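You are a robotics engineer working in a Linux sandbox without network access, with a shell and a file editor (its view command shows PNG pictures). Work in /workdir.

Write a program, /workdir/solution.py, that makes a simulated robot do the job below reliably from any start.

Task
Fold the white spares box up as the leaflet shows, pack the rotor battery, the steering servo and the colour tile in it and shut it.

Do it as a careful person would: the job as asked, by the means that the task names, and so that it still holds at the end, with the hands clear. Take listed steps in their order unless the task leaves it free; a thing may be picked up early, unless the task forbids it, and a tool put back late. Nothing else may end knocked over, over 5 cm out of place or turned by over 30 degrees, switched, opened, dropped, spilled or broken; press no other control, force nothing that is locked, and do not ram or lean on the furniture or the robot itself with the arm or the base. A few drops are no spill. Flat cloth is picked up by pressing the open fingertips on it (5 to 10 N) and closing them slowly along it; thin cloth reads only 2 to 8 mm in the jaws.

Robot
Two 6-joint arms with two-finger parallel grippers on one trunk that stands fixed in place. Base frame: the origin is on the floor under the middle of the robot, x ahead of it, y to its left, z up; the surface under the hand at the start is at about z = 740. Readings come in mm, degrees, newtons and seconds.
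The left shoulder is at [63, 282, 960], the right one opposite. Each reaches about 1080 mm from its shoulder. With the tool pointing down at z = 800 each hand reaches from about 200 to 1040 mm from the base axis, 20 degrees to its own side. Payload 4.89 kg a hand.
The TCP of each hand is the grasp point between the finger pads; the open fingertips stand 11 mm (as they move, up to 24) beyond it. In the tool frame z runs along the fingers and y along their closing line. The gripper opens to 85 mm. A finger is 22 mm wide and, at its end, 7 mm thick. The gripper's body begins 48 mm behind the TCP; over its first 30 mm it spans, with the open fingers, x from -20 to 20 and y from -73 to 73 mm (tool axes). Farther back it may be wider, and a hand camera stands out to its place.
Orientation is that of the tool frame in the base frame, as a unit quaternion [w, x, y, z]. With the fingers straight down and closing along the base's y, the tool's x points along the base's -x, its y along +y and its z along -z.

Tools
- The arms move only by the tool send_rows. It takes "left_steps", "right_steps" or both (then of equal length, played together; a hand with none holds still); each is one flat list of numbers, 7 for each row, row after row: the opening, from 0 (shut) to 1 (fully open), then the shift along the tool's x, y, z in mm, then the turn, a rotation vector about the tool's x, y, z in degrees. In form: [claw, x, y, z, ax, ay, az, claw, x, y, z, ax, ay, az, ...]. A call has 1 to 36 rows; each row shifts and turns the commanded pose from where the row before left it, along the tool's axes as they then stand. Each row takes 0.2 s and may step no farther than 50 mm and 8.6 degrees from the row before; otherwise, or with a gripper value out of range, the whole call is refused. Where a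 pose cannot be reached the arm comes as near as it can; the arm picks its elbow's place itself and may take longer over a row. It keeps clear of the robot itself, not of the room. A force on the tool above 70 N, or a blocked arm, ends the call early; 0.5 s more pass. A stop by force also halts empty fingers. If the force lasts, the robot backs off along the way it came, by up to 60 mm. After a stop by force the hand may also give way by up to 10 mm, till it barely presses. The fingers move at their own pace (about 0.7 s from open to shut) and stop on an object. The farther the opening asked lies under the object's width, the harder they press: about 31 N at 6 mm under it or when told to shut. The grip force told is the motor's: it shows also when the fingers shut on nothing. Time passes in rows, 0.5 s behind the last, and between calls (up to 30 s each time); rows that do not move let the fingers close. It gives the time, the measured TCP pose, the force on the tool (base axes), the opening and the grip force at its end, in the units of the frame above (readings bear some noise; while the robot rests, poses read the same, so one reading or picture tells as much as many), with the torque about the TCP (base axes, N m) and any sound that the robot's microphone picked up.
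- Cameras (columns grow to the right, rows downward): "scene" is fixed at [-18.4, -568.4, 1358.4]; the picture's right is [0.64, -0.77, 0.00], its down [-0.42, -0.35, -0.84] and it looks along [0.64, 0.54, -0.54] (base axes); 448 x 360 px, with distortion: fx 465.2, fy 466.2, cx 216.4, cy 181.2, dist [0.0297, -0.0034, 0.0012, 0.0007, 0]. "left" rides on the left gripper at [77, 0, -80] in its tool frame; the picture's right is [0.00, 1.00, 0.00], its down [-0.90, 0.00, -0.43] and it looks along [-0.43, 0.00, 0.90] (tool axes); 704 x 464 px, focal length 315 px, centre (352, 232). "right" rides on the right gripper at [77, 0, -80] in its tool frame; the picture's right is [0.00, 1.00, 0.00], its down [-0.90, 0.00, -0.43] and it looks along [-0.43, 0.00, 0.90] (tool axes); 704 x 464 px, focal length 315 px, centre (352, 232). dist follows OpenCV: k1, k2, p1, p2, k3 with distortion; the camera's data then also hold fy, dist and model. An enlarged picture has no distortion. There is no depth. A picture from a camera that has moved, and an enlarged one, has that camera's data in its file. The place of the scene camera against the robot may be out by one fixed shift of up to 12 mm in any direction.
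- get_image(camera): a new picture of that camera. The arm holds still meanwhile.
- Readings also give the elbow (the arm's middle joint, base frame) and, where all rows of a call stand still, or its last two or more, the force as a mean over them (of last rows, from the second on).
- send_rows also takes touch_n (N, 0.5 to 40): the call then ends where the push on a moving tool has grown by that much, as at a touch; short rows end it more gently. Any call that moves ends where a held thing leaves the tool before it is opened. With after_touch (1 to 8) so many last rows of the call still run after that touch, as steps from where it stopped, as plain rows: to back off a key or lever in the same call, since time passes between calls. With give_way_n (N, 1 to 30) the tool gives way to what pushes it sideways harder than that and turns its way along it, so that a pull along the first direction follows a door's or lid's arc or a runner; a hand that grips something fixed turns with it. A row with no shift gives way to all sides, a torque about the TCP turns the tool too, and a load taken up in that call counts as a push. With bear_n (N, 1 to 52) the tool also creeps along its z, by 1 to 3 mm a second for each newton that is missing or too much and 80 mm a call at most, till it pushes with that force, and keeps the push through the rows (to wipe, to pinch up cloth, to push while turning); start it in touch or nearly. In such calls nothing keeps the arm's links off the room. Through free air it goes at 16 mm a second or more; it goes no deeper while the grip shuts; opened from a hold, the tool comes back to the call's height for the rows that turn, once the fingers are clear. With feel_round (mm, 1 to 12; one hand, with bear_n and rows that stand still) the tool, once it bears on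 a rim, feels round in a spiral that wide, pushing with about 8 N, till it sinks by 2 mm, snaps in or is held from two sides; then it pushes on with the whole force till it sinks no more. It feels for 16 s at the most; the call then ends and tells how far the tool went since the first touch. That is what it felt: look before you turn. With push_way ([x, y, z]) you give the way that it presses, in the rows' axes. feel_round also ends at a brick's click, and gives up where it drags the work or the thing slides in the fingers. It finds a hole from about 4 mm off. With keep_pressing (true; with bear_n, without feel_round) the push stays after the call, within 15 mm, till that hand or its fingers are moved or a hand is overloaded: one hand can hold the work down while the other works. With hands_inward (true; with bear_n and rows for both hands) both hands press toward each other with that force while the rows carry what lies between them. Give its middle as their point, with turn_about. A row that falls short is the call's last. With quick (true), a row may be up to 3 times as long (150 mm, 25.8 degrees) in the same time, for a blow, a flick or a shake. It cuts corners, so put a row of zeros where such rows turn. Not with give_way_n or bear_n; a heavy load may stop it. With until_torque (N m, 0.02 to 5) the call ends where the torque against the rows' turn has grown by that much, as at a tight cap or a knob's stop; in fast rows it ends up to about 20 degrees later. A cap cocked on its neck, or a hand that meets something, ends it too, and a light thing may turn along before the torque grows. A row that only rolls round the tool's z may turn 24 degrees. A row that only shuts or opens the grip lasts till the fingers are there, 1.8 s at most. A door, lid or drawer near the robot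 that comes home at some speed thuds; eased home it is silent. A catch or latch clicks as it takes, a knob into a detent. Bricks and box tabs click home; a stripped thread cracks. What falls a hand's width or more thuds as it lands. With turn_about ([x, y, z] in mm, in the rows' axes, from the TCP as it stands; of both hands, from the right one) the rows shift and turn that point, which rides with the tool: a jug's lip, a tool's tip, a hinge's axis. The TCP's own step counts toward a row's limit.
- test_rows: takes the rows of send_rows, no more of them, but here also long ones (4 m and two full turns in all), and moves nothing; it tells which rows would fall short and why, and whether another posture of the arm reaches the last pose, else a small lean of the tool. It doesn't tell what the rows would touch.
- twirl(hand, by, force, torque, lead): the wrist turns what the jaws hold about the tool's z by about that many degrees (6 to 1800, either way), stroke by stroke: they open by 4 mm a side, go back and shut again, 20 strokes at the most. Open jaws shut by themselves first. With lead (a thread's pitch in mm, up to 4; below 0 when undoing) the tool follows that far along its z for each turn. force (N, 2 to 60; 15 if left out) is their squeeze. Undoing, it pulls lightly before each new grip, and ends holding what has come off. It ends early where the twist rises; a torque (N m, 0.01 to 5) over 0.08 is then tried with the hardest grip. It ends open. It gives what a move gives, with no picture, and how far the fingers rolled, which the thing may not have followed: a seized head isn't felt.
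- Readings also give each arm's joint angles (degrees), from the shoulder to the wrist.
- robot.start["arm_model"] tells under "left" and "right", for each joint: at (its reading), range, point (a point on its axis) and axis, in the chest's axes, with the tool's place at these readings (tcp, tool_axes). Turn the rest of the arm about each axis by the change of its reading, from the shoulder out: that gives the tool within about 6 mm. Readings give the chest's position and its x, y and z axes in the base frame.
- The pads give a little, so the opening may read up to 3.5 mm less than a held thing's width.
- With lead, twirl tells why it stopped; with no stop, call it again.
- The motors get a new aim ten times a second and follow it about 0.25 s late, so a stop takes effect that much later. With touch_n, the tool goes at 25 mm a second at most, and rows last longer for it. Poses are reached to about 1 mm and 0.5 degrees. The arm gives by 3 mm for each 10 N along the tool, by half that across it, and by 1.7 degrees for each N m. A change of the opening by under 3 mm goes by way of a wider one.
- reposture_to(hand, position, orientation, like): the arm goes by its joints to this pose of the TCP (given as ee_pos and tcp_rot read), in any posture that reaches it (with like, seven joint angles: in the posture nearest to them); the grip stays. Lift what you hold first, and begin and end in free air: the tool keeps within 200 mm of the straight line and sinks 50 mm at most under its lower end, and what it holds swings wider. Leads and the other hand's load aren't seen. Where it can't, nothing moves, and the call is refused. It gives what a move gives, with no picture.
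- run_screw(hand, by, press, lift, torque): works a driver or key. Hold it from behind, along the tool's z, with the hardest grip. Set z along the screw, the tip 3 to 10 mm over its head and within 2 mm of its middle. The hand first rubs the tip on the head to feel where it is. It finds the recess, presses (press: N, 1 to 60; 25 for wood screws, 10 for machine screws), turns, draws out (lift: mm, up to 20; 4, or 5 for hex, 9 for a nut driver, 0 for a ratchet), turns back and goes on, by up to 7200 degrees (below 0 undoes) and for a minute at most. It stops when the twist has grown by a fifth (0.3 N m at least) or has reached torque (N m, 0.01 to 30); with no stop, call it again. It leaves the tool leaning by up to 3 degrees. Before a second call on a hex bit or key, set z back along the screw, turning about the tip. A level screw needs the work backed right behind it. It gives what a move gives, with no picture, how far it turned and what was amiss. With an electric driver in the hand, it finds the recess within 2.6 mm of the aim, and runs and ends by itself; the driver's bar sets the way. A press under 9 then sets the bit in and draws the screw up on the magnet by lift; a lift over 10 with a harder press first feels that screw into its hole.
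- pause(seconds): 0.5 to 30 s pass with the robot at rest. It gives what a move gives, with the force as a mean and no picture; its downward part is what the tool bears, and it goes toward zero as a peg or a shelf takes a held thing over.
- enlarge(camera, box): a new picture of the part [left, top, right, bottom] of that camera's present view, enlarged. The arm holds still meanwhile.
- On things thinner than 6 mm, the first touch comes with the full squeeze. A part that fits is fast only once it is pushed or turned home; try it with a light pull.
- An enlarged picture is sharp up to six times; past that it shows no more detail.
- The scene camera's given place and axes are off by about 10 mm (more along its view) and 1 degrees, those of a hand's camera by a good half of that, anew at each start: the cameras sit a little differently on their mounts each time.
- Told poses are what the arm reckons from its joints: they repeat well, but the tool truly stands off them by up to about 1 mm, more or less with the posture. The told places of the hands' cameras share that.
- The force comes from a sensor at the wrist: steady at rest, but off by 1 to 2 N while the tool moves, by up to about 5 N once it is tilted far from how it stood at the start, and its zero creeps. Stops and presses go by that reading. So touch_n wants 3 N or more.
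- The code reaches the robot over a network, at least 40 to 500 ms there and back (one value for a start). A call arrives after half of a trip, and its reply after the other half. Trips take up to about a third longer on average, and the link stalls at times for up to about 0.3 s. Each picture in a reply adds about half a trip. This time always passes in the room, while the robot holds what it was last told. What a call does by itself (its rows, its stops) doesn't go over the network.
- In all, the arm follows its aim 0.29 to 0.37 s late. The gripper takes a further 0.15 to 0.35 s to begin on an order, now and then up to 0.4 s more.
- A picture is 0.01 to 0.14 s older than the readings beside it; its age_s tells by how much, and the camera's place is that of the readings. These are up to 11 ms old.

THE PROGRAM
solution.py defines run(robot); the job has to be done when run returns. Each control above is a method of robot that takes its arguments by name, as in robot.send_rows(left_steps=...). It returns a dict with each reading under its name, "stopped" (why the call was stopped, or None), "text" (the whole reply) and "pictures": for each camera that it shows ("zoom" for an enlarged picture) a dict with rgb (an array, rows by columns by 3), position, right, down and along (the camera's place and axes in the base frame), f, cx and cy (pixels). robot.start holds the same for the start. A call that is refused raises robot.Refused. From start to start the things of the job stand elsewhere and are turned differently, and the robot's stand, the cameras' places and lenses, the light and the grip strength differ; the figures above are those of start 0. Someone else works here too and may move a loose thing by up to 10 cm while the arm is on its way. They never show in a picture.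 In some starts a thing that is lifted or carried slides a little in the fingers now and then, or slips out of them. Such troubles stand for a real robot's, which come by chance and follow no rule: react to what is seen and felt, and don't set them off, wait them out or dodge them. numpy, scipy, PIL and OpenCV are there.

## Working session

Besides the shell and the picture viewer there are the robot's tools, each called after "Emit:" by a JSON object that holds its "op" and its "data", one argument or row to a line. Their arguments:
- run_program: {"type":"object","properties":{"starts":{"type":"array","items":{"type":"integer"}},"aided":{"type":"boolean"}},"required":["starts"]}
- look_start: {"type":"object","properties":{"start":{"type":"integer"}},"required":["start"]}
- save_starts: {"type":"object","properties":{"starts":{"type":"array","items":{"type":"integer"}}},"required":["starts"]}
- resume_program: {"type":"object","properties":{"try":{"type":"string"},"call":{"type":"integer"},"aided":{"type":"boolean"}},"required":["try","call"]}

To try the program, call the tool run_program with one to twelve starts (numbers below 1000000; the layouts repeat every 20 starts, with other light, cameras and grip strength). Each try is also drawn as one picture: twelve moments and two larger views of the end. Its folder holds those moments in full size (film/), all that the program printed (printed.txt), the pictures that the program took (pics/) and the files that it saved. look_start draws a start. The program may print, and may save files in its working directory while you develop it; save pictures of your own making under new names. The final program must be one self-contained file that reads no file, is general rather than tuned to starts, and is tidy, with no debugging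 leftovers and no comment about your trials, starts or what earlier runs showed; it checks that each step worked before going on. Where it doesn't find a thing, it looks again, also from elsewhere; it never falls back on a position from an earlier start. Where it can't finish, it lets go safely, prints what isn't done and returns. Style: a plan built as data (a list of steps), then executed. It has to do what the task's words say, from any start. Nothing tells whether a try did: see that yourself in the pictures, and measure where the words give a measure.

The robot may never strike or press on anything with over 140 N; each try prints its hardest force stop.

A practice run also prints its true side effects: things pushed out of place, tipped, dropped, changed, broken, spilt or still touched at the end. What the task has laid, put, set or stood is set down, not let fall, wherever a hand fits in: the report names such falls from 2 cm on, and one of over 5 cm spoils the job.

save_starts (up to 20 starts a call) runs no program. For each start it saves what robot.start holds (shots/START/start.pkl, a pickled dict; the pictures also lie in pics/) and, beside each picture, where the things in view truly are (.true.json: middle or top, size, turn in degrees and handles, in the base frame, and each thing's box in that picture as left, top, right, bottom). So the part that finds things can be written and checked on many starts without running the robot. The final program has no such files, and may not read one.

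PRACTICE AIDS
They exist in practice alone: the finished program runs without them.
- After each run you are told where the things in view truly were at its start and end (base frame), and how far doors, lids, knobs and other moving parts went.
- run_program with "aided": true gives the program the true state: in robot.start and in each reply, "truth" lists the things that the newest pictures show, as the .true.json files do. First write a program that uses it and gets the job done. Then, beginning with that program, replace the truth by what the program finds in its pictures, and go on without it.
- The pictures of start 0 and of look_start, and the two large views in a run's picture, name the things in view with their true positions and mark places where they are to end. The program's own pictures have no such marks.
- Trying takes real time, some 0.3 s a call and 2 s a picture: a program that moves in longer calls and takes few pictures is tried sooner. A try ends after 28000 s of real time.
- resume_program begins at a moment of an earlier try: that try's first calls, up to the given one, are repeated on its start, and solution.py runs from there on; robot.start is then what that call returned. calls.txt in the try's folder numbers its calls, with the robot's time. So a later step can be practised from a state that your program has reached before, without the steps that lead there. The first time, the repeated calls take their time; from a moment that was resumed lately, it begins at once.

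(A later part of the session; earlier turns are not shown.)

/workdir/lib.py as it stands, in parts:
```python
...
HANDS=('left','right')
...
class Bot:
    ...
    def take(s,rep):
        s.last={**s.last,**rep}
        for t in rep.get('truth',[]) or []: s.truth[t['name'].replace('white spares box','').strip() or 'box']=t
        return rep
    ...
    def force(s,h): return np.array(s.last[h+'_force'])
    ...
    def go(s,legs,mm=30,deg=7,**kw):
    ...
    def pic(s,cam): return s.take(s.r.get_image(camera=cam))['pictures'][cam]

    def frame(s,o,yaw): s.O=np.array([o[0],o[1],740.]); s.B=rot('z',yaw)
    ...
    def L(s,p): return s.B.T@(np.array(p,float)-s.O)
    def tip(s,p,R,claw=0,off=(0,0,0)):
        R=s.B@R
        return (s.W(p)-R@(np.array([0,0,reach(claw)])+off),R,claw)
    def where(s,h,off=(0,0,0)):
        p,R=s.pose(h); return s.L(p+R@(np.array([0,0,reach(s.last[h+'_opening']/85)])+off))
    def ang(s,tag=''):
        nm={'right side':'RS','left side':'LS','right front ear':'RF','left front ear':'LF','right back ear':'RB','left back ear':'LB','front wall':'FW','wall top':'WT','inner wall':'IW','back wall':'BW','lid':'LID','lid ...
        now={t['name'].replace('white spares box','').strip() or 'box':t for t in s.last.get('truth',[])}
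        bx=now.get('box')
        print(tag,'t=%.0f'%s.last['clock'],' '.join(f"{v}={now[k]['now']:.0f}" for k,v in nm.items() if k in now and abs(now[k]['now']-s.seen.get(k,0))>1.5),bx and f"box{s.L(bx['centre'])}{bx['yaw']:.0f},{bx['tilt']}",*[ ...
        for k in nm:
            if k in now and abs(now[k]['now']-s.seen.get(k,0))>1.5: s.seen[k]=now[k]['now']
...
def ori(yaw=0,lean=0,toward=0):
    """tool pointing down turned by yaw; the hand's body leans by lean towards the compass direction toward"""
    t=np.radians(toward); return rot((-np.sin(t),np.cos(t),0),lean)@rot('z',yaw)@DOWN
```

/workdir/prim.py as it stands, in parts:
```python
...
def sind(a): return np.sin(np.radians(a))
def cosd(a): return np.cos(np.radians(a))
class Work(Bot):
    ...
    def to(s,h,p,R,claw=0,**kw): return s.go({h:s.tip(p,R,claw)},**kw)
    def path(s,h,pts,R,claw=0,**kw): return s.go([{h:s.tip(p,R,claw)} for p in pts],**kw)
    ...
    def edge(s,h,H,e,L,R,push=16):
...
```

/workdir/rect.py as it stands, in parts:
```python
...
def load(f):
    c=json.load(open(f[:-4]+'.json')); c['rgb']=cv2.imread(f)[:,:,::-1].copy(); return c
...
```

View /workdir/start0/pics/000_scene.png

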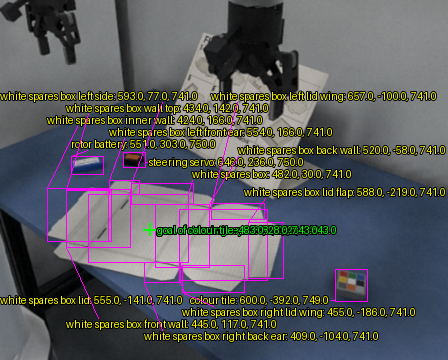

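View /workdir/runs/013_start3/film.png

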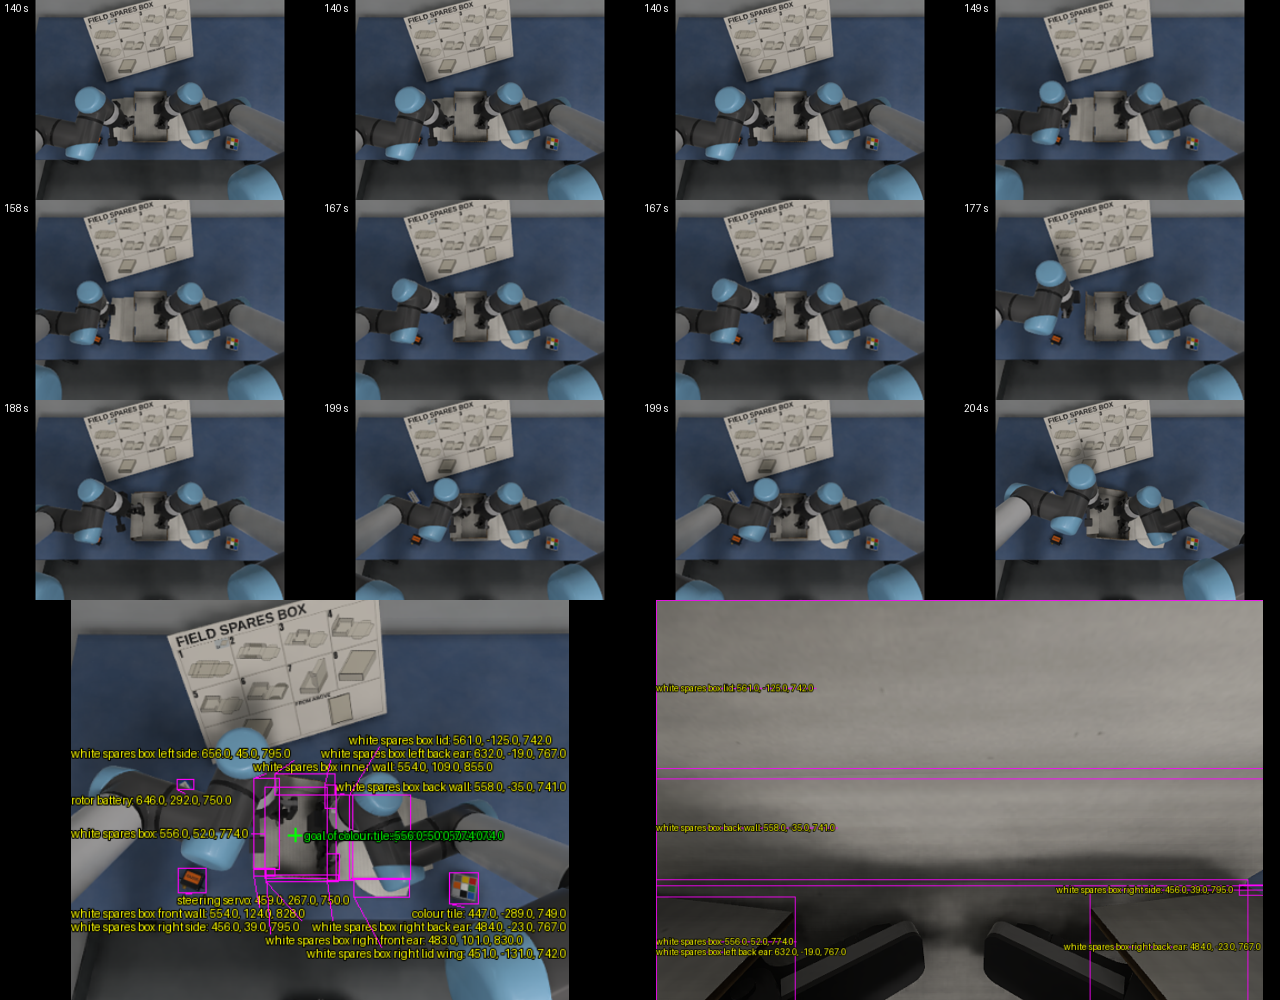

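```bash
cd /workdir && cat runs/013_start3/printed.txt | cut -c1-220; ls runs/013_start3/pics v; python3 -c "
import json
d=json.load(open([f for f in __import__('glob').glob('shots/3/pics/*scene*.true.json')][0]))
for t in (d if isinstance(d,list) else d.get('things',d)): print({k:v for k,v in t.items() if k!='box'})
" | cut -c1-400
```

```text
  edge -2.5 11.7 [  0.5 181.    0.2] 0.17344150361657282
  edge -3.013177124137883 11.8 [  0.5 180.9   0.2] 0.17344150361657282
  edge -3.513177124137883 14.8 [  0.7 180.8   0.3] 0.17344150361657282
   f t=152 RS=75 LS=75 RF=91 LF=90 RB=90 LB=91 FW=4 WT=7 IW=6 box[-0.  -0.6  1. ]-179,0 |l [  0.6 178.5  17.2] F[ 1.2 13.5  0.7] |r [ -1.4 -24.8   5.8] F[-3.9 -3.  33.4] 
   f t=153 WT=14 IW=13 box[-0.  -0.6  1. ]-179,0 |l [  0.6 173.4  30.4] F[ 0.1 13.2  2.9] |r [ -1.4 -24.9   5.8] F[-3.9 -3.  33.5] 
   f t=155 WT=28 IW=15 box[-0.  -0.6  1. ]-179,0 |l [  0.6 166.7  38.5] F[1.  9.6 3.7] |r [ -1.4 -25.    5.8] F[-4.  -3.2 33.5] 
   f t=156 FW=0 WT=45 box[-0.  -0.6  1. ]-179,0 |l [  1.3 156.7  43.9] F[-1.2  6.2  2.7] |r [ -1.4 -25.    5.8] F[-3.8 -3.  33.4] 
second t=158 WT=19 IW=0 box[-0.  -0.6  1. ]-179,0 |l [  0.4 187.2   0.9] F[-0.2 -0.4  0.4] |r [ -1.4 -25.    5.8] F[-3.9 -3.1 33.6] 
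   s t=160 FW=5 WT=26 IW=3 box[-0.  -0.6  1. ]-179,0 |l [  0.4 172.5  25.4] F[-1.4  1.9 -0.2] |r [ -1.3 -25.    5.8] F[-3.4 -2.8 33.5] 
   s t=161 FW=19 WT=39 IW=9 box[-0.  -0.6  1. ]-179,0 |l [  1.  148.7  56.7] F[-0.7  2.9 -0.9] |r [ -1.3 -25.    5.8] F[-3.5 -2.7 33.3] 
   s t=162 FW=39 WT=43 box[-0.  -0.6  1. ]-179,0 |l [  0.5 119.7  76.2] F[-1.6  2.5  0.5] |r [ -1.3 -25.    5.8] F[-3.4 -2.9 33. ] 
   t t=163 FW=66 WT=35 IW=7 box[-0.  -0.6  1. ]-179,0 |l [ 1.  88.4 88.1] F[ 0.4  1.6 -0.1] |r [ -1.3 -25.    5.8] F[-3.5 -2.5 33.2] 
   t t=165 RF=96 LF=96 FW=89 box[-0.  -0.6  1. ]-179,0 |l [ 1.2 53.3 82. ] F[-0.2  0.3  1.7] |r [ -1.3 -25.    5.8] F[-3.6 -2.7 33.4] 
   t t=166 RF=107 LF=107 FW=94 WT=43 IW=10 box[-0.  -0.6  1. ]-179,0 |l [ 1.1 41.7 68.5] F[-2.7 -0.1  3.3] |r [ -1.4 -25.    5.8] F[-3.2 -2.8 33.2] 
   t t=167 RF=114 LF=114 WT=51 box[-0.  -0.6  1. ]-179,0 |l [ 1.1 38.2 64.8] F[-1.3 -0.3  9.7] |r [ -1.4 -25.    5.8] F[-3.3 -2.7 33.1] 
   t t=168 RS=78 LS=78 RF=118 LF=117 WT=58 box[-0.  -0.6  1. ]-179,0 |l [ 1.1 37.1 62.1] F[-5.4  3.5 27. ] |r [ -1.5 -25.    5.9] F[-2.5 -2.8 32.7] 
   t t=169 RF=120 LF=119 WT=62 box[-0.  -0.6  1. ]-179,0 |l [ 1.  36.8 60.8] F[-8.9  2.2 42.2] |r [ -1.5 -24.9   5.8] F[-4.  -1.5 34. ] 
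held t=174 RS=82 LS=82 RF=123 LF=122 WT=71 IW=9 box[ 1.  -0.6  1. ]-179,0 |l [ 1.3 37.4 58.7] F[-7.   2.8 37.3] |r [ -1.2 -24.9   5.8] F[-3.6 -1.6 34.3] 
rest t=177 LS=80 RF=91 LF=90 FW=53 WT=38 IW=1 box[ 1.  -0.6  1. ]-179,0 |l [  1.  149.3 130. ] F[-0.4 -0.3 -0.1] |r [ -0.8 -24.9   5.7] F[-4.1 -2.1 35. ] 
approach t=182  box[ 1.  -0.6  1. ]-179,0 |l [ 0.4 77.4 55.9] F[-1.8 -1.3 -1.3] |r [ -0.7 -24.9   5.7] F[-4.2 -1.4 35. ] 
upright t=184 FW=86 box[ 1.  -0.6  1. ]-179,0 |l [ 0.7 47.1 71.5] F[-1.2  1.2 -0.3] |r [ -0.7 -24.9   5.7] F[-4.  -1.4 34.9] 
  p t=185  box[ 1.  -0.6  1. ]-179,0 |l [ 0.9 57.7 64.3] F[-1.1  2.7  3.5] |r [ -0.7 -24.9   5.7] F[-4.1 -1.6 35. ] 
  p70 t=186 FW=84 WT=36 box[ 1.  -0.6  1. ]-179,0 |l [-0.2 58.8 63.8] F[-2.9  3.8  2.7] |r [ -0.8 -24.9   5.8] F[-3.8 -0.6 34.7] stopped in row 2 (left hand): the held thing left 
59.3 24.0
  p90 t=188 LF=92 FW=81 WT=67 IW=11 box[ 1.  -0.6  1. ]-179,0 |l [ 0.2 52.8 50.6] F[-5.4  2.6  8. ] |r [ -0.8 -24.9   5.7] F[-3.8 -1.6 34.9] 
55.2 20.4
  p110 t=190 RS=84 LS=84 RF=94 LF=95 WT=77 IW=14 box[ 1.  -0.6  1. ]-179,0 |l [ 0.4 52.9 44.9] F[-5.7  2.8 13.5] |r [ -0.8 -24.9   5.7] F[-3.4 -1.7 34.5] 
53.5 22.4
  p130 t=192 RS=90 LS=90 WT=91 box[ 1.  -0.6  1. ]-179,0 |l [ 0.3 53.1 36.7] F[-1.5  0.6 10.4] |r [ -0.8 -24.9   5.7] F[-3.8 -1.3 34.5] 
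52.8 24.4
  p145 t=193 WT=87 IW=24 box[ 1.  -0.6  1. ]-179,0 |l [ 0.4 54.3 34.3] F[-1.8 -2.6 14.2] |r [ -0.8 -24.9   5.7] F[-3.5 -1.4 34.4] 
52.3 23.5
  p160 t=194 RF=89 LF=89 WT=77 IW=43 box[ 1.  -0.6  1. ]-179,0 |l [ 0.5 55.3 28.6] F[  1.3 -13.2   6.6] |r [ -0.8 -24.9   5.7] F[-3.8 -0.9 34.7] 
50.4 17.9
  p170 t=196 FW=79 WT=56 IW=71 box[1.  0.4 1. ]-179,0 |l [ 0.6 58.2 27. ] F[  1.7 -12.6   4.9] |r [ -0.7 -24.5   5.8] F[-3.7 -0.2 34.6] 
47.5 21.5
  o11 t=198 FW=81 WT=40 IW=92 box[1.  1.4 1. ]-179,0 |l [ 0.  58.9 22. ] F[  3.8 -17.8   0.3] |r [ -0.8 -23.4   6. ] F[-3.5  2.9 34.7] 
42.7 20.9 302.0, -317.2, 1294.1]
left joints allow a turn about the tool's z of: [190.0, -150.0]
chest position: [-0.3, -0.3, 960.0]
chest axes: [[1.0, 0.0, 0.0006], [0.0, 1.0, 0.0003], [-0.0006, -0.0003, 1.0]]
  o6 t=199 WT=33 IW=100 box[1.  1.4 1. ]-179,0 |l [ 0.2 59.1 20.9] F[  3.4 -17.4   0.3] |r [ -0.9 -23.    6. ] F[-3.5  3.6 34.7] 
40.8 21.3 302.0, -317.2, 1294.1]
left joints allow a turn about the tool's z of: [190.0, -150.0]
chest position: [-0.3, -0.3, 960.0]
chest axes: [[1.0, 0.0, 0.0006], [0.0, 1.0, 0.0003], [-0.0006, -0.0003, 1.0]]
opened t=200 WT=31 IW=103 box[1.  1.4 1. ]-179,0 |l [ 0.2 59.2 20.7] F[  3.6 -17.2   0.3] |r [ -0.9 -22.9   6. ] F[-3.4  4.  35.1] 
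up t=204 RS=81 LS=82 RF=84 LF=84 FW=43 WT=19 IW=96 BW=27 box[ 1.1  8.4 34. ]-178,27 |l [  0.1  66.  108.4] F[-0.3 -1.7 -5.5] |r [ -1.7 -28.1  -5.5] F[-2.1 -1.9 16.7] 
runs/013_start3/pics:
073_scene.json
073_scene.png
075_left.json
075_left.png
117_left.json
117_left.png

v:
a.png
b.png
{'name': 'white spares box', 'centre': [553.0, 44.0, 741.0], 'size': [193.0, 143.0, 3.0], 'yaw': -179.0, 'tilt': 0, 'foot_top_z': [740.0, 743.0]}
{'name': 'rotor battery', 'centre': [646.0, 292.0, 750.0], 'size': [75.0, 35.0, 20.0], 'yaw': 35.0, 'tilt': 0, 'foot_top_z': [740.0, 760.0]}
{'name': 'white spares box inside', 'top': [553.0, 42.0, 743.0], 'size': [166.0, 106.0], 'yaw': -179.0}
{'name': 'steering servo', 'centre': [459.0, 267.0, 750.0], 'size': [54.0, 42.0, 20.0], 'yaw': 69.0, 'tilt': 0, 'foot_top_z': [740.0, 760.0]}
{'name': 'colour tile', 'centre': [447.0, -289.0, 749.0], 'size': [50.0, 50.0, 18.0], 'yaw': 167.0, 'tilt': 0, 'foot_top_z': [740.0, 758.0]}
{'name': 'white spares box left lid wing', 'centre': [665.0, -143.0, 741.0], 'handles': [[678.0, -154.0, 741.0]], 'moves': 'turns', 'axis': [0.01, -1.0, 0.0], 'pivot': [647.0, -141.0, 741.0], 'now': 0.0, 'shut_open': [90.0, 0.0]}
{'name': 'white spares box lid flap', 'centre': [556.0, -227.0, 741.0], 'handles': [[556.0, -239.0, 741.0]], 'moves': 'turns', 'axis': [-1.0, -0.01, 0.0], 'pivot': [556.0, -208.0, 741.0], 'now': 0.0, 'shut_open': [90.0, 0.0]}
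{'name': 'white spares box lid', 'centre': [555.0, -142.0, 741.0], 'moves': 'turns', 'axis': [-1.0, -0.01, 0.0], 'pivot': [554.0, -75.0, 741.0], 'now': -0.0, 'shut_open': [90.0, 0.0]}
{'name': 'white spares box left back ear', 'centre': [674.0, -50.0, 741.0], 'handles': [[665.0, -70.0, 741.0]], 'moves': 'turns', 'axis': [-1.0, -0.01, 0.0], 'pivot': [674.0, -23.0, 741.0], 'now': 0.0, 'shut_open': [90.0, 0.0]}
{'name': 'white spares box inner wall', 'centre': [551.0, 192.0, 741.0], 'handles': [[551.0, 207.0, 741.0]], 'moves': 'turns', 'axis': [1.0, 0.01, 0.0], 'pivot': [551.0, 169.0, 741.0], 'now': 0.0, 'shut_open': [90.0, 0.0]}
{'name': 'white spares box wall top', 'centre': [551.0, 166.0, 741.0], 'moves': 'turns', 'axis': [1.0, 0.01, 0.0], 'pivot': [552.0, 162.0, 741.0], 'now': -0.0, 'shut_open': [90.0, 0.0]}
{'name': 'white spares box back wall', 'centre': [554.0, -52.0, 741.0], 'moves': 'turns', 'axis': [-1.0, -0.01, 0.0], 'pivot': [554.0, -28.0, 741.0], 'now': -0.0, 'shut_open': [90.0, 0.0]}
{'name': 'white spares box front wall', 'centre': [552.0, 139.0, 741.0], 'moves': 'turns', 'axis': [1.0, 0.01, 0.0], 'pivot': [552.0, 115.0, 741.0], 'now': -0.0, 'shut_open': [90.0, 0.0]}
{'name': 'white spares box right lid wing', 'centre': [445.0, -146.0, 741.0], 'handles': [[432.0, -157.0, 741.0]], 'moves': 'turns', 'axis': [-0.01, 1.0, 0.0], 'pivot': [463.0, -143.0, 741.0], 'now': 0.0, 'shut_open': [90.0, 0.0]}
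{'name': 'white spares box right front ear', 'centre': [432.0, 140.0, 741.0], 'handles': [[436.0, 163.0, 741.0]], 'moves': 'turns', 'axis': [1.0, 0.01, 0.0], 'pivot': [431.0, 111.0, 741.0], 'now': -0.0, 'shut_open': [90.0, 0.0]}
{'name': 'white spares box left front ear', 'centre': [672.0, 142.0, 741.0], 'handles': [[662.0, 165.0, 741.0]], 'moves': 'turns', 'axis': [1.0, 0.01, 0.0], 'pivot': [673.0, 113.0, 741.0], 'now': -0.0, 'shut_open': [90.0, 0.0]}
```

```bash
cd /workdir && cat >> prim.py <<'EOF'
    def roll(s,h):
        R=ori(0); e=V; L=97-3.5
        H,z0,P=s.edge(h,np.array([0,71.5,0]),e,L,R,push=14); H=H+Z*z0; print('H',H)
        pre=(H+e*(L+11)-P)@e
        D=lambda a: cosd(a)*V+sind(a)*Z
        def chain(fw,th,r): return H+Z*1.5+50.5*D(fw)+r*D(fw+th)+1.5*D(fw+th-90)
        pts=[chain(np.interp(t,[0,10,25],[0,4,7]),t,46.5-pre)+7.5*V-Z*.4 for t in np.linspace(0,56,13)[1:]]
        for i in range(0,12,4): s.path(h,pts[i:i+4],R); s.ang('   f')
        for v,z in((146,41),(134,39),(122,38)):
            s.to(h,H+V*(v-71.5)+Z*z,R,mm=5); s.ang('   c')
        s.take(s.r.pause(seconds=2))
        s.to(h,(0,165,38),R,mm=10); s.to(h,(0,190,36),R,48/85); s.ang('back')
        H=np.array([0,71.5,1.5])
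        def leg(fw,th,o=48):
            d=fw+th; r=np.interp(d,[172,188],[37,30])
            c=H+47.1*D(fw)+6.8*D(fw+min(th-12,90))+r*D(d)+1.5*D(d-90)
            return {h:s.tip(c+V*(np.interp(d,[172,188],[7,0])+o/2),R,o/85)}
        for grp in(((0,55),(4,65),(8,75)),((20,85),(30,85),(40,85)),((50,85),(60,85),(68,86)),((73,89),(77,95)),((78,105),),((79,120),),((81,135,40),),((84,150,28),),((87,165,18),),((90,180,10),)):
            s.go([leg(*g) for g in grp],mm=6); s.ang(f'  r{grp[-1]}'); print('      ',s.last[h+'_opening'],s.last[h+'_grip_force'])
        s.to(h,(0,68.1,18.6),R,0); s.ang('squeeze'); print('      ',s.last[h+'_opening'],s.last[h+'_grip_force'])
        s.to(h,(0,68.1,15),R,0,mm=1); s.ang('down')
        print(s.last['text'][:300])
        s.to(h,(0,68.1,15),R,.35); s.ang('opened')
        s.to(h,(0,68.1,15),R,.8); s.ang('opened')
        s.to(h,(0,68,120),R,.8); s.ang('up')
EOF
cat > e.py <<'EOF'
def run(robot):
    b=Work(robot); b.frame((555,43.6),0.9); b.claw={'left':0,'right':.6}
    b.go({'left':b.tip((0,185,120),ori(0))}); b.pic('left')
    b.roll('left')
    b.pic('left')
EOF
cat lib.py prim.py e.py > solution.py
```

```text
(no output)
```

Emit:
{"op": "resume_program", "data": {
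  "try": "011_start3",
  "call": 51,
  "aided": true
}}

```text
start 3: the program ran to its end; ended at 189 s after 33 calls; force stops 0; side effects: fs box is still touched; picture: runs/014_start3/film.png
truly, at the start (base frame, mm): white spares box middle [553.0, 44.0, 741.0], turned -179.0 degrees; rotor battery middle [646.0, 292.0, 750.0], turned 35.0 degrees; white spares box inside top [553.0, 42.0, 743.0], turned -179.0 degrees; steering servo middle [459.0, 267.0, 750.0], turned 69.0 degrees; colour tile middle [447.0, -289.0, 749.0], turned 167.0 degrees; white spares box left lid wing middle [665.0, -143.0, 741.0], turned to 0.0 degrees (shut 90.0, open 0.0); white spares box lid flap middle [556.0, -227.0, 741.0], turned to 0.0 degrees (shut 90.0, open 0.0); white spares box lid middle [555.0, -142.0, 741.0], turned to -0.0 degrees (shut 90.0, open 0.0); white spares box left back ear middle [674.0, -50.0, 741.0], turned to 0.0 degrees (shut 90.0, open 0.0); white spares box inner wall middle [551.0, 192.0, 741.0], turned to 0.0 degrees (shut 90.0, open 0.0); white spares box wall top middle [551.0, 166.0, 741.0], turned to -0.0 degrees (shut 90.0, open 0.0); white spares box back wall middle [554.0, -52.0, 741.0], turned to -0.0 degrees (shut 90.0, open 0.0); white spares box front wall middle [552.0, 139.0, 741.0], turned to -0.0 degrees (shut 90.0, open 0.0); white spares box right lid wing middle [445.0, -146.0, 741.0], turned to 0.0 degrees (shut 90.0, open 0.0); white spares box right front ear middle [432.0, 140.0, 741.0], turned to -0.0 degrees (shut 90.0, open 0.0); white spares box left front ear middle [672.0, 142.0, 741.0], turned to -0.0 degrees (shut 90.0, open 0.0)
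truly, at the end (base frame, mm): white spares box middle [556.0, 44.0, 741.0], turned -179.0 degrees; rotor battery middle [646.0, 292.0, 750.0], turned 35.0 degrees; white spares box inside top [556.0, 42.0, 743.0], turned -179.0 degrees; steering servo middle [459.0, 267.0, 750.0], turned 69.0 degrees; colour tile middle [447.0, -289.0, 749.0], turned 167.0 degrees; white spares box back wall middle [557.0, -52.0, 741.0], turned to 0.2 degrees (shut 90.0, open 0.0); white spares box right back ear middle [479.0, -25.0, 771.0], turned to 89.9 degrees (shut 90.0, open 0.0); white spares box left back ear middle [633.0, -23.0, 771.0], turned to 90.8 degrees (shut 90.0, open 0.0); white spares box right side middle [453.0, 43.0, 764.0], turned to 75.3 degrees (shut 90.0, open 0.0); white spares box left side middle [658.0, 45.0, 764.0], turned to 75.0 degrees (shut 90.0, open 0.0); white spares box right front ear middle [481.0, 111.0, 772.0], turned to 90.9 degrees (shut 90.0, open 0.0); white spares box left front ear middle [629.0, 113.0, 772.0], turned to 89.9 degrees (shut 90.0, open 0.0); white spares box front wall middle [555.0, 139.0, 742.0], turned to -0.0 degrees (shut 90.0, open 0.0); white spares box inner wall middle [554.0, 184.0, 762.0], turned to 0.1 degrees (shut 90.0, open 0.0); white spares box wall top middle [554.0, 165.0, 744.0], turned to 44.3 degrees (shut 90.0, open 0.0); white spares box lid middle [558.0, -142.0, 742.0], turned to -0.2 degrees (shut 90.0, open 0.0)
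truly, parts that move: white spares box left lid wing turns from 90 (shut) to 0 (open) degrees: 0 at the start, 0 to 0 on the way, 0 at the end; white spares box lid flap turns from 90 (shut) to 0 (open) degrees: 0 at the start, 0 to 0 on the way, 0 at the end; white spares box lid turns from 90 (shut) to 0 (open) degrees: -0 at the start, -0.2 to -0 on the way, -0.2 at the end; white spares box left back ear turns from 90 (shut) to 0 (open) degrees: 0 at the start, 0 to 90.8 on the way, 90.8 at the end; white spares box inner wall turns from 90 (shut) to 0 (open) degrees: 0 at the start, 0 to 14.7 on the way, 0.1 at the end; white spares box wall top turns from 90 (shut) to 0 (open) degrees: -0 at the start, -0 to 83 on the way, 44.3 at the end; white spares box back wall turns from 90 (shut) to 0 (open) degrees: -0 at the start, -0 to 0.2 on the way, 0.2 at the end; white spares box front wall turns from 90 (shut) to 0 (open) degrees: -0 at the start, -0.3 to 5.8 on the way, -0 at the end
6 -24.8   5.9] F[-3.2 -2.  32.9] 
back t=164 WT=44 IW=1 box[0.  0.4 1. ]-179,0 |l [  0.6 190.9  35.8] F[-0.2 -0.4 -0.5] |r [ -1.4 -24.8   5.8] F[-3.5 -2.2 33.1] 
  r(8, 75) t=166 FW=4 WT=69 IW=5 box[0.  0.4 1. ]-179,0 |l [  0.2 158.1  50.5] F[-1.7  1.8  0.5] |r [ -1.3 -24.8   5.8] F[-3.6 -2.5 33.5] 
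       48.0 0.0
  r(40, 85) t=169 FW=-0 WT=44 IW=0 box[0.  0.4 1. ]-179,0 |l [ -0.1 116.6  69. ] F[-0.1 -0.2 -0.2] |r [ -1.3 -24.7   5.8] F[-3.5 -2.4 33. ] 
       48.0 0.1
  r(68, 86) t=171  box[0.  0.4 1. ]-179,0 |l [ 0.1 83.2 66.7] F[-0.7  0.   0.2] |r [ -1.3 -24.7   5.8] F[-3.5 -2.3 33.4] 
       48.0 0.1
  r(77, 95) t=173  box[0.  0.4 1. ]-179,0 |l [ 0.3 70.4 56.3] F[-0.4 -0.3  0.1] |r [ -1.3 -24.7   5.8] F[-3.5 -2.4 33.2] 
       48.0 0.0
  r(78, 105) t=174  box[0.  0.4 1. ]-179,0 |l [-0.1 69.2 48.9] F[-0.5 -0.5  0.1] |r [ -1.3 -24.7   5.8] F[-3.4 -2.  33. ] 
       48.0 0.1
  r(79, 120) t=175  box[0.  0.4 1. ]-179,0 |l [ 0.4 69.1 40.8] F[-0.4 -0.2  0.6] |r [ -1.3 -24.7   5.8] F[-3.4 -2.1 33.2] 
       48.0 0.1
  r(81, 135, 40) t=177  box[0.  0.4 1. ]-179,0 |l [ 0.2 67.3 32.4] F[-0.4 -0.2  0.5] |r [ -1.3 -24.7   5.8] F[-3.4 -2.  33.4] 
       40.1 0.1
  r(84, 150, 28) t=178  box[0.  0.4 1. ]-179,0 |l [ 0.3 65.6 25.2] F[-0.  -0.5 -0.1] |r [ -1.3 -24.7   5.8] F[-3.4 -2.2 33.4] 
       28.1 0.1
  r(87, 165, 18) t=180  box[0.  0.4 1. ]-179,0 |l [-0.5 65.7 20.9] F[-0.2 -0.5  0.3] |r [ -1.3 -24.6   5.8] F[-3.3 -2.1 33.2] 
       18.0 0.0
  r(90, 180, 10) t=181  box[1.  0.4 1. ]-179,0 |l [ 0.3 68.7 18.3] F[-0.  -0.6  0.3] |r [ -1.3 -24.6   5.8] F[-3.1 -1.8 33.2] 
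       10.1 0.1
squeeze t=183  box[1.  0.4 1. ]-179,0 |l [ 0.5 68.7 18.4] F[ 0.1 -0.1 -0.1] |r [ -1.3 -24.6   5.8] F[-3.3 -1.8 32.8] 
       0.0 20.0
down t=184  box[1.  0.4 1. ]-179,0 |l [ 0.  68.4 14.6] F[-0.1 -0.1 -0.1] |r [ -1.3 -24.6   5.8] F[-3.5 -1.5 32.7] 
clock: 184.3
left_ee_pos: [553.9, 112.0, 778.6]
left_tcp_rot: [0.001, -0.008, 1.0, -0.001]
left_force: [-0.1, -0.1, -0.1]
left_ft_torque: [0.01, 0.01, 0.02]
left_opening: 0.0
left_grip_force: 20.3
left_joint angles: [18.6, 31.0, 0.0, 109.9, 141.0, 90.0, 19.5]
left_elbow: [265.0, 344.1, 1324.0]
right
opened t=186  box[1.  0.4 1. ]-179,0 |l [ 0.3 68.3 14.8] F[ 0.2 -0.2 -0.1] |r [ -1.3 -24.6   5.8] F[-3.5 -1.9 33.2] 
opened t=187  box[1.  0.4 1. ]-179,0 |l [ 0.1 68.1 14.9] F[-0.4 -0.1  0.2] |r [ -1.3 -24.6   5.8] F[-3.3 -1.5 33.1] 
up t=189  box[1.  0.4 1. ]-179,0 |l [  0.2  68.3 118.8] F[ 0.1 -0.1 -0.5] |r [ -1.3 -24.6   5.8] F[-2.7 -1.7 32.9]
```

```bash
cd /workdir && head -12 runs/014_start3/printed.txt | cut -c1-200; cat runs/014_start3/calls.txt | sed -n 50,70p | cut -c1-100
```

```text
  edge -2.5 5.5 [  0.  175.5   0.3] 0.5733934214206328
  edge -4.382756744486571 8.3 [  0.1 175.1   0.3] 0.5733934214206328
  edge -5.642669925770704 11.4 [  0.2 175.1   0.2] 0.5733934214206328
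  edge -6.213779204678573 12.1 [  0.2 174.9   0.2] 0.5733934214206328
H [ 0.  71.1  0.6]
   f t=151 RS=75 LS=75 RF=91 LF=90 RB=90 LB=91 FW=5 WT=9 IW=8 box[0.  0.4 1. ]-179,0 |l [  0.1 170.9  21.8] F[-0.2 11.   1.3] |r [ -1.5 -24.7   5.8] F[-3.9 -2.2 33.6] 
   f t=153 WT=19 IW=15 box[0.  0.4 1. ]-179,0 |l [  0.1 163.5  35.8] F[ 0.5 11.7  3.5] |r [ -1.4 -24.7   5.8] F[-4.  -2.4 33.2] 
   f t=154 FW=1 WT=43 box[0.  0.4 1. ]-179,0 |l [  0.5 151.4  44.2] F[-0.4  6.4  4. ] |r [ -1.4 -24.8   5.8] F[-3.8 -2.6 33.1] 
   c t=155 WT=47 box[0.  0.4 1. ]-179,0 |l [  0.5 148.7  44.7] F[-1.2  8.5  7.5] |r [ -1.4 -24.8   5.8] F[-3.8 -2.6 33.1] 
   c t=156 WT=60 box[0.  0.4 1. ]-179,0 |l [  0.5 137.8  48.3] F[-4.8 11.  23. ] |r [ -1.5 -24.9   5.9] F[-3.1 -2.5 32.8] 
   c t=158 WT=83 box[-0.  -0.6  1. ]-179,0 |l [ -0.1 121.8  47.1] F[-5.2  1.7 22.4] |r [ -1.6 -24.8   5.9] F[-3.2 -2.  32.9] 
back t=164 WT=44 IW=1 box[0.  0.4 1. ]-179,0 |l [  0.6 190.9  35.8] F[-0.2 -0.4 -0.5] |r [ -1.4 -24.8   5.8] F[-3.5 -2.2 33.1] 
50 140.0 s send_rows
51 140.2 s get_image
52 141.8 s send_rows
53 141.9 s get_image
54 143.7 s send_rows
55 145.4 s send_rows
56 146.7 s send_rows
57 147.7 s send_rows
58 148.6 s send_rows
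59 149.6 s send_rows
60 151.1 s send_rows
61 152.6 s send_rows
62 154.2 s send_rows
63 155.1 s send_rows
64 156.4 s send_rows
65 157.8 s send_rows
66 160.3 s pause
67 162.1 s send_rows
68 163.7 s send_rows
69 166.3 s send_rows
70 169.0 s send_rows
```

```bash
cd /workdir && cat >> prim.py <<'EOF'
    def roll2(s,h):
        D=lambda a: cosd(a)*V+sind(a)*Z
        H=np.array([0,71.5,1.5])
        def leg(fw,th,lean=0,o=48,r=27):
            d=fw+th; R=ori(0,lean,90); k=np.interp(d+lean,[172,188],[6,0])
            c=H+47.1*D(fw)+6.8*D(fw+min(th-10,90))+(r+k)*D(d)+1.5*D(d-90)
            return {h:s.tip(c+D(-lean)*(k+o/2),R,o/85)}
        s.go([leg(0,20,20,48,50),leg(0,35,20,48,22)]); s.ang('at')
        for grp in(((0,50,20,48,20),(4,65,20,48,20),(8,72,20,48,20)),((14,75,20,48,20),(20,75,20,48,20)),((30,72,15,48,20),(40,70,10,48,21)),((50,70,5,48,22),(60,70,0,48,23),(68,74,0,48,24)),((73,80,0,48,25),(77,92)),((78,105),),((79,120),),((81,135,0,40),),((84,150,0,28),),((87,165,0,18),),((90,180,0,10),)):
            s.go([leg(*g) for g in grp],mm=6); s.ang(f'r{grp[-1][:2]} o{s.last[h+"_opening"]} g{s.last[h+"_grip_force"]}')
        R=ori(0)
        s.to(h,(0,68.1,21.6),R,0); s.ang('squeeze'); print('      ',s.last[h+'_opening'],s.last[h+'_grip_force'])
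        s.to(h,(0,68.1,16),R,0,mm=1); s.ang('down')
        s.to(h,(0,68.1,16),R,.8); s.ang('opened')
        s.to(h,(0,68,120),R,.8); s.ang('up')
EOF
python3 - <<'EOF'
import re
t=open('/workdir/lib.py').read()
t=t.replace("""*[f"|{h[0]} {s.where(h)} F{s.B.T@s.force(h)}" for h in HANDS]""","""*[f"|{h[0]} {s.where(h)} F{s.B.T@s.force(h)}" for h in getattr(s,'show',HANDS)]""")
t=t.replace("""bx and f"box{s.L(bx['centre'])}{bx['yaw']:.0f},{bx['tilt']}",""","""s.boxnote(bx),""")
t=t.replace("    def ang(s,tag=''):","""    def boxnote(s,bx):
        if not bx: return ''
        q=np.r_[s.L(bx['centre']),bx['yaw'],bx['tilt']]
        if np.abs(q-getattr(s,'bq',q+9)).max()<1.6: return ''
        s.bq=q; return f"box{q}"
    def ang(s,tag=''):""")
open('/workdir/lib.py','w').write(t)
EOF
cat > e.py <<'EOF'
def run(robot):
    b=Work(robot); b.frame((555,43.6),0.9); b.claw={'left':0,'right':.6}; b.show=['left']
    b.go({'left':b.tip((0,200,120),ori(0,20,90),48/85)}); b.pic('left')
    b.roll2('left')
    b.pic('left')
EOF
cat lib.py prim.py e.py > solution.py
```

```text
(no output)
```

Emit:
{"op": "resume_program", "data": {
  "try": "014_start3",
  "call": 67,
  "aided": true
}}

```text
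start 3: the program ran to its end; ended at 191 s after 19 calls; force stops 0; side effects: fs box is still touched; picture: runs/015_start3/film.png
truly, at the start (base frame, mm): white spares box middle [553.0, 44.0, 741.0], turned -179.0 degrees; rotor battery middle [646.0, 292.0, 750.0], turned 35.0 degrees; white spares box inside top [553.0, 42.0, 743.0], turned -179.0 degrees; steering servo middle [459.0, 267.0, 750.0], turned 69.0 degrees; colour tile middle [447.0, -289.0, 749.0], turned 167.0 degrees; white spares box left lid wing middle [665.0, -143.0, 741.0], turned to 0.0 degrees (shut 90.0, open 0.0); white spares box lid flap middle [556.0, -227.0, 741.0], turned to 0.0 degrees (shut 90.0, open 0.0); white spares box lid middle [555.0, -142.0, 741.0], turned to -0.0 degrees (shut 90.0, open 0.0); white spares box left back ear middle [674.0, -50.0, 741.0], turned to 0.0 degrees (shut 90.0, open 0.0); white spares box inner wall middle [551.0, 192.0, 741.0], turned to 0.0 degrees (shut 90.0, open 0.0); white spares box wall top middle [551.0, 166.0, 741.0], turned to -0.0 degrees (shut 90.0, open 0.0); white spares box back wall middle [554.0, -52.0, 741.0], turned to -0.0 degrees (shut 90.0, open 0.0); white spares box front wall middle [552.0, 139.0, 741.0], turned to -0.0 degrees (shut 90.0, open 0.0); white spares box right lid wing middle [445.0, -146.0, 741.0], turned to 0.0 degrees (shut 90.0, open 0.0); white spares box right front ear middle [432.0, 140.0, 741.0], turned to -0.0 degrees (shut 90.0, open 0.0); white spares box left front ear middle [672.0, 142.0, 741.0], turned to -0.0 degrees (shut 90.0, open 0.0)
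truly, at the end (base frame, mm): white spares box middle [556.0, 44.0, 741.0], turned -179.0 degrees; rotor battery middle [646.0, 292.0, 750.0], turned 35.0 degrees; white spares box inside top [556.0, 42.0, 743.0], turned -179.0 degrees; steering servo middle [459.0, 267.0, 750.0], turned 69.0 degrees; colour tile middle [447.0, -289.0, 749.0], turned 167.0 degrees; white spares box back wall middle [557.0, -52.0, 741.0], turned to 0.2 degrees (shut 90.0, open 0.0); white spares box right back ear middle [480.0, -25.0, 771.0], turned to 89.9 degrees (shut 90.0, open 0.0); white spares box left back ear middle [633.0, -23.0, 771.0], turned to 90.8 degrees (shut 90.0, open 0.0); white spares box right side middle [453.0, 43.0, 764.0], turned to 75.3 degrees (shut 90.0, open 0.0); white spares box left side middle [658.0, 45.0, 764.0], turned to 75.0 degrees (shut 90.0, open 0.0); white spares box right front ear middle [481.0, 111.0, 772.0], turned to 90.9 degrees (shut 90.0, open 0.0); white spares box left front ear middle [629.0, 113.0, 772.0], turned to 89.9 degrees (shut 90.0, open 0.0); white spares box front wall middle [555.0, 139.0, 741.0], turned to -0.0 degrees (shut 90.0, open 0.0); white spares box inner wall middle [554.0, 184.0, 762.0], turned to -0.0 degrees (shut 90.0, open 0.0); white spares box wall top middle [554.0, 165.0, 744.0], turned to 44.5 degrees (shut 90.0, open 0.0); white spares box lid middle [558.0, -142.0, 742.0], turned to -0.2 degrees (shut 90.0, open 0.0)
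truly, parts that move: white spares box left lid wing turns from 90 (shut) to 0 (open) degrees: 0 at the start, 0 to 0 on the way, 0 at the end; white spares box lid flap turns from 90 (shut) to 0 (open) degrees: 0 at the start, 0 to 0 on the way, 0 at the end; white spares box lid turns from 90 (shut) to 0 (open) degrees: -0 at the start, -0.2 to -0 on the way, -0.2 at the end; white spares box left back ear turns from 90 (shut) to 0 (open) degrees: 0 at the start, 0 to 90.8 on the way, 90.8 at the end; white spares box inner wall turns from 90 (shut) to 0 (open) degrees: 0 at the start, 0 to 14.7 on the way, -0 at the end; white spares box wall top turns from 90 (shut) to 0 (open) degrees: -0 at the start, -0 to 83 on the way, 44.5 at the end; white spares box back wall turns from 90 (shut) to 0 (open) degrees: -0 at the start, -0 to 0.2 on the way, 0.2 at the end; white spares box front wall turns from 90 (shut) to 0 (open) degrees: -0 at the start, -0.3 to 13.5 on the way, -0 at the end
at t=165 RS=75 LS=75 RF=91 LF=90 RB=90 LB=91 WT=51 IW=2 box[   0.     0.4    1.  -179.     0. ] |l [ -0.3 177.4  10. ] F[-1.2  0.9  1.5] 
r(8, 72) o47.5 g0.1 t=167 FW=12 WT=67 IW=4  |l [  0.1 154.8  30. ] F[-1.5  1.2 -2.2] 
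r(20, 75) o48.0 g0.0 t=169 WT=75 IW=6  |l [ -0.1 144.4  40.6] F[-1.1  1.9 -2. ] 
r(40, 70) o48.0 g0.0 t=171 FW=-0 WT=44 IW=-0  |l [ -0.6 128.1  60. ] F[-0.5 -0.5 -0.7] 
r(68, 74) o48.0 g0.3 t=173   |l [-0.1 91.9 70.9] F[-0.3  0.   0.3] 
r(77, 92) o48.0 g0.0 t=175   |l [-0.4 73.9 57.9] F[-0.3  0.   0.5] 
r(78, 105) o48.0 g0.0 t=176   |l [-0.7 71.9 49.5] F[-0.3 -0.1  0.5] 
r(79, 120) o48.0 g0.0 t=178   |l [-0.8 72.1 42.4] F[-0.2 -0.5  0. ] 
r(81, 135) o40.1 g0.0 t=180   |l [-0.3 69.6 35.1] F[-0.2 -0.2  0.1] 
r(84, 150) o28.1 g0.0 t=181   |l [-0.7 66.6 29. ] F[-0.1 -0.2  0.2] 
r(87, 165) o18.0 g0.1 t=183   |l [-0.7 66.5 24.3] F[-0.2  0.4  0.3] 
r(90, 180) o10.1 g0.0 t=184   |l [-0.7 68.2 22.1] F[ 0.1 -0.5 -0.1] 
squeeze t=186   |l [-0.8 68.1 22.1] F[ 0.3 -0.3 -0.1] 
       0.0 19.7
down t=188   |l [-0.6 68.1 17.1] F[-0.3  0.  -0.2] 
opened t=189   |l [-0.7 68.5 17.3] F[-0.1 -0.3  0.2] 
up t=191   |l [ -0.8  67.6 121.1] F[-0.  -0.4 -0.8]
```

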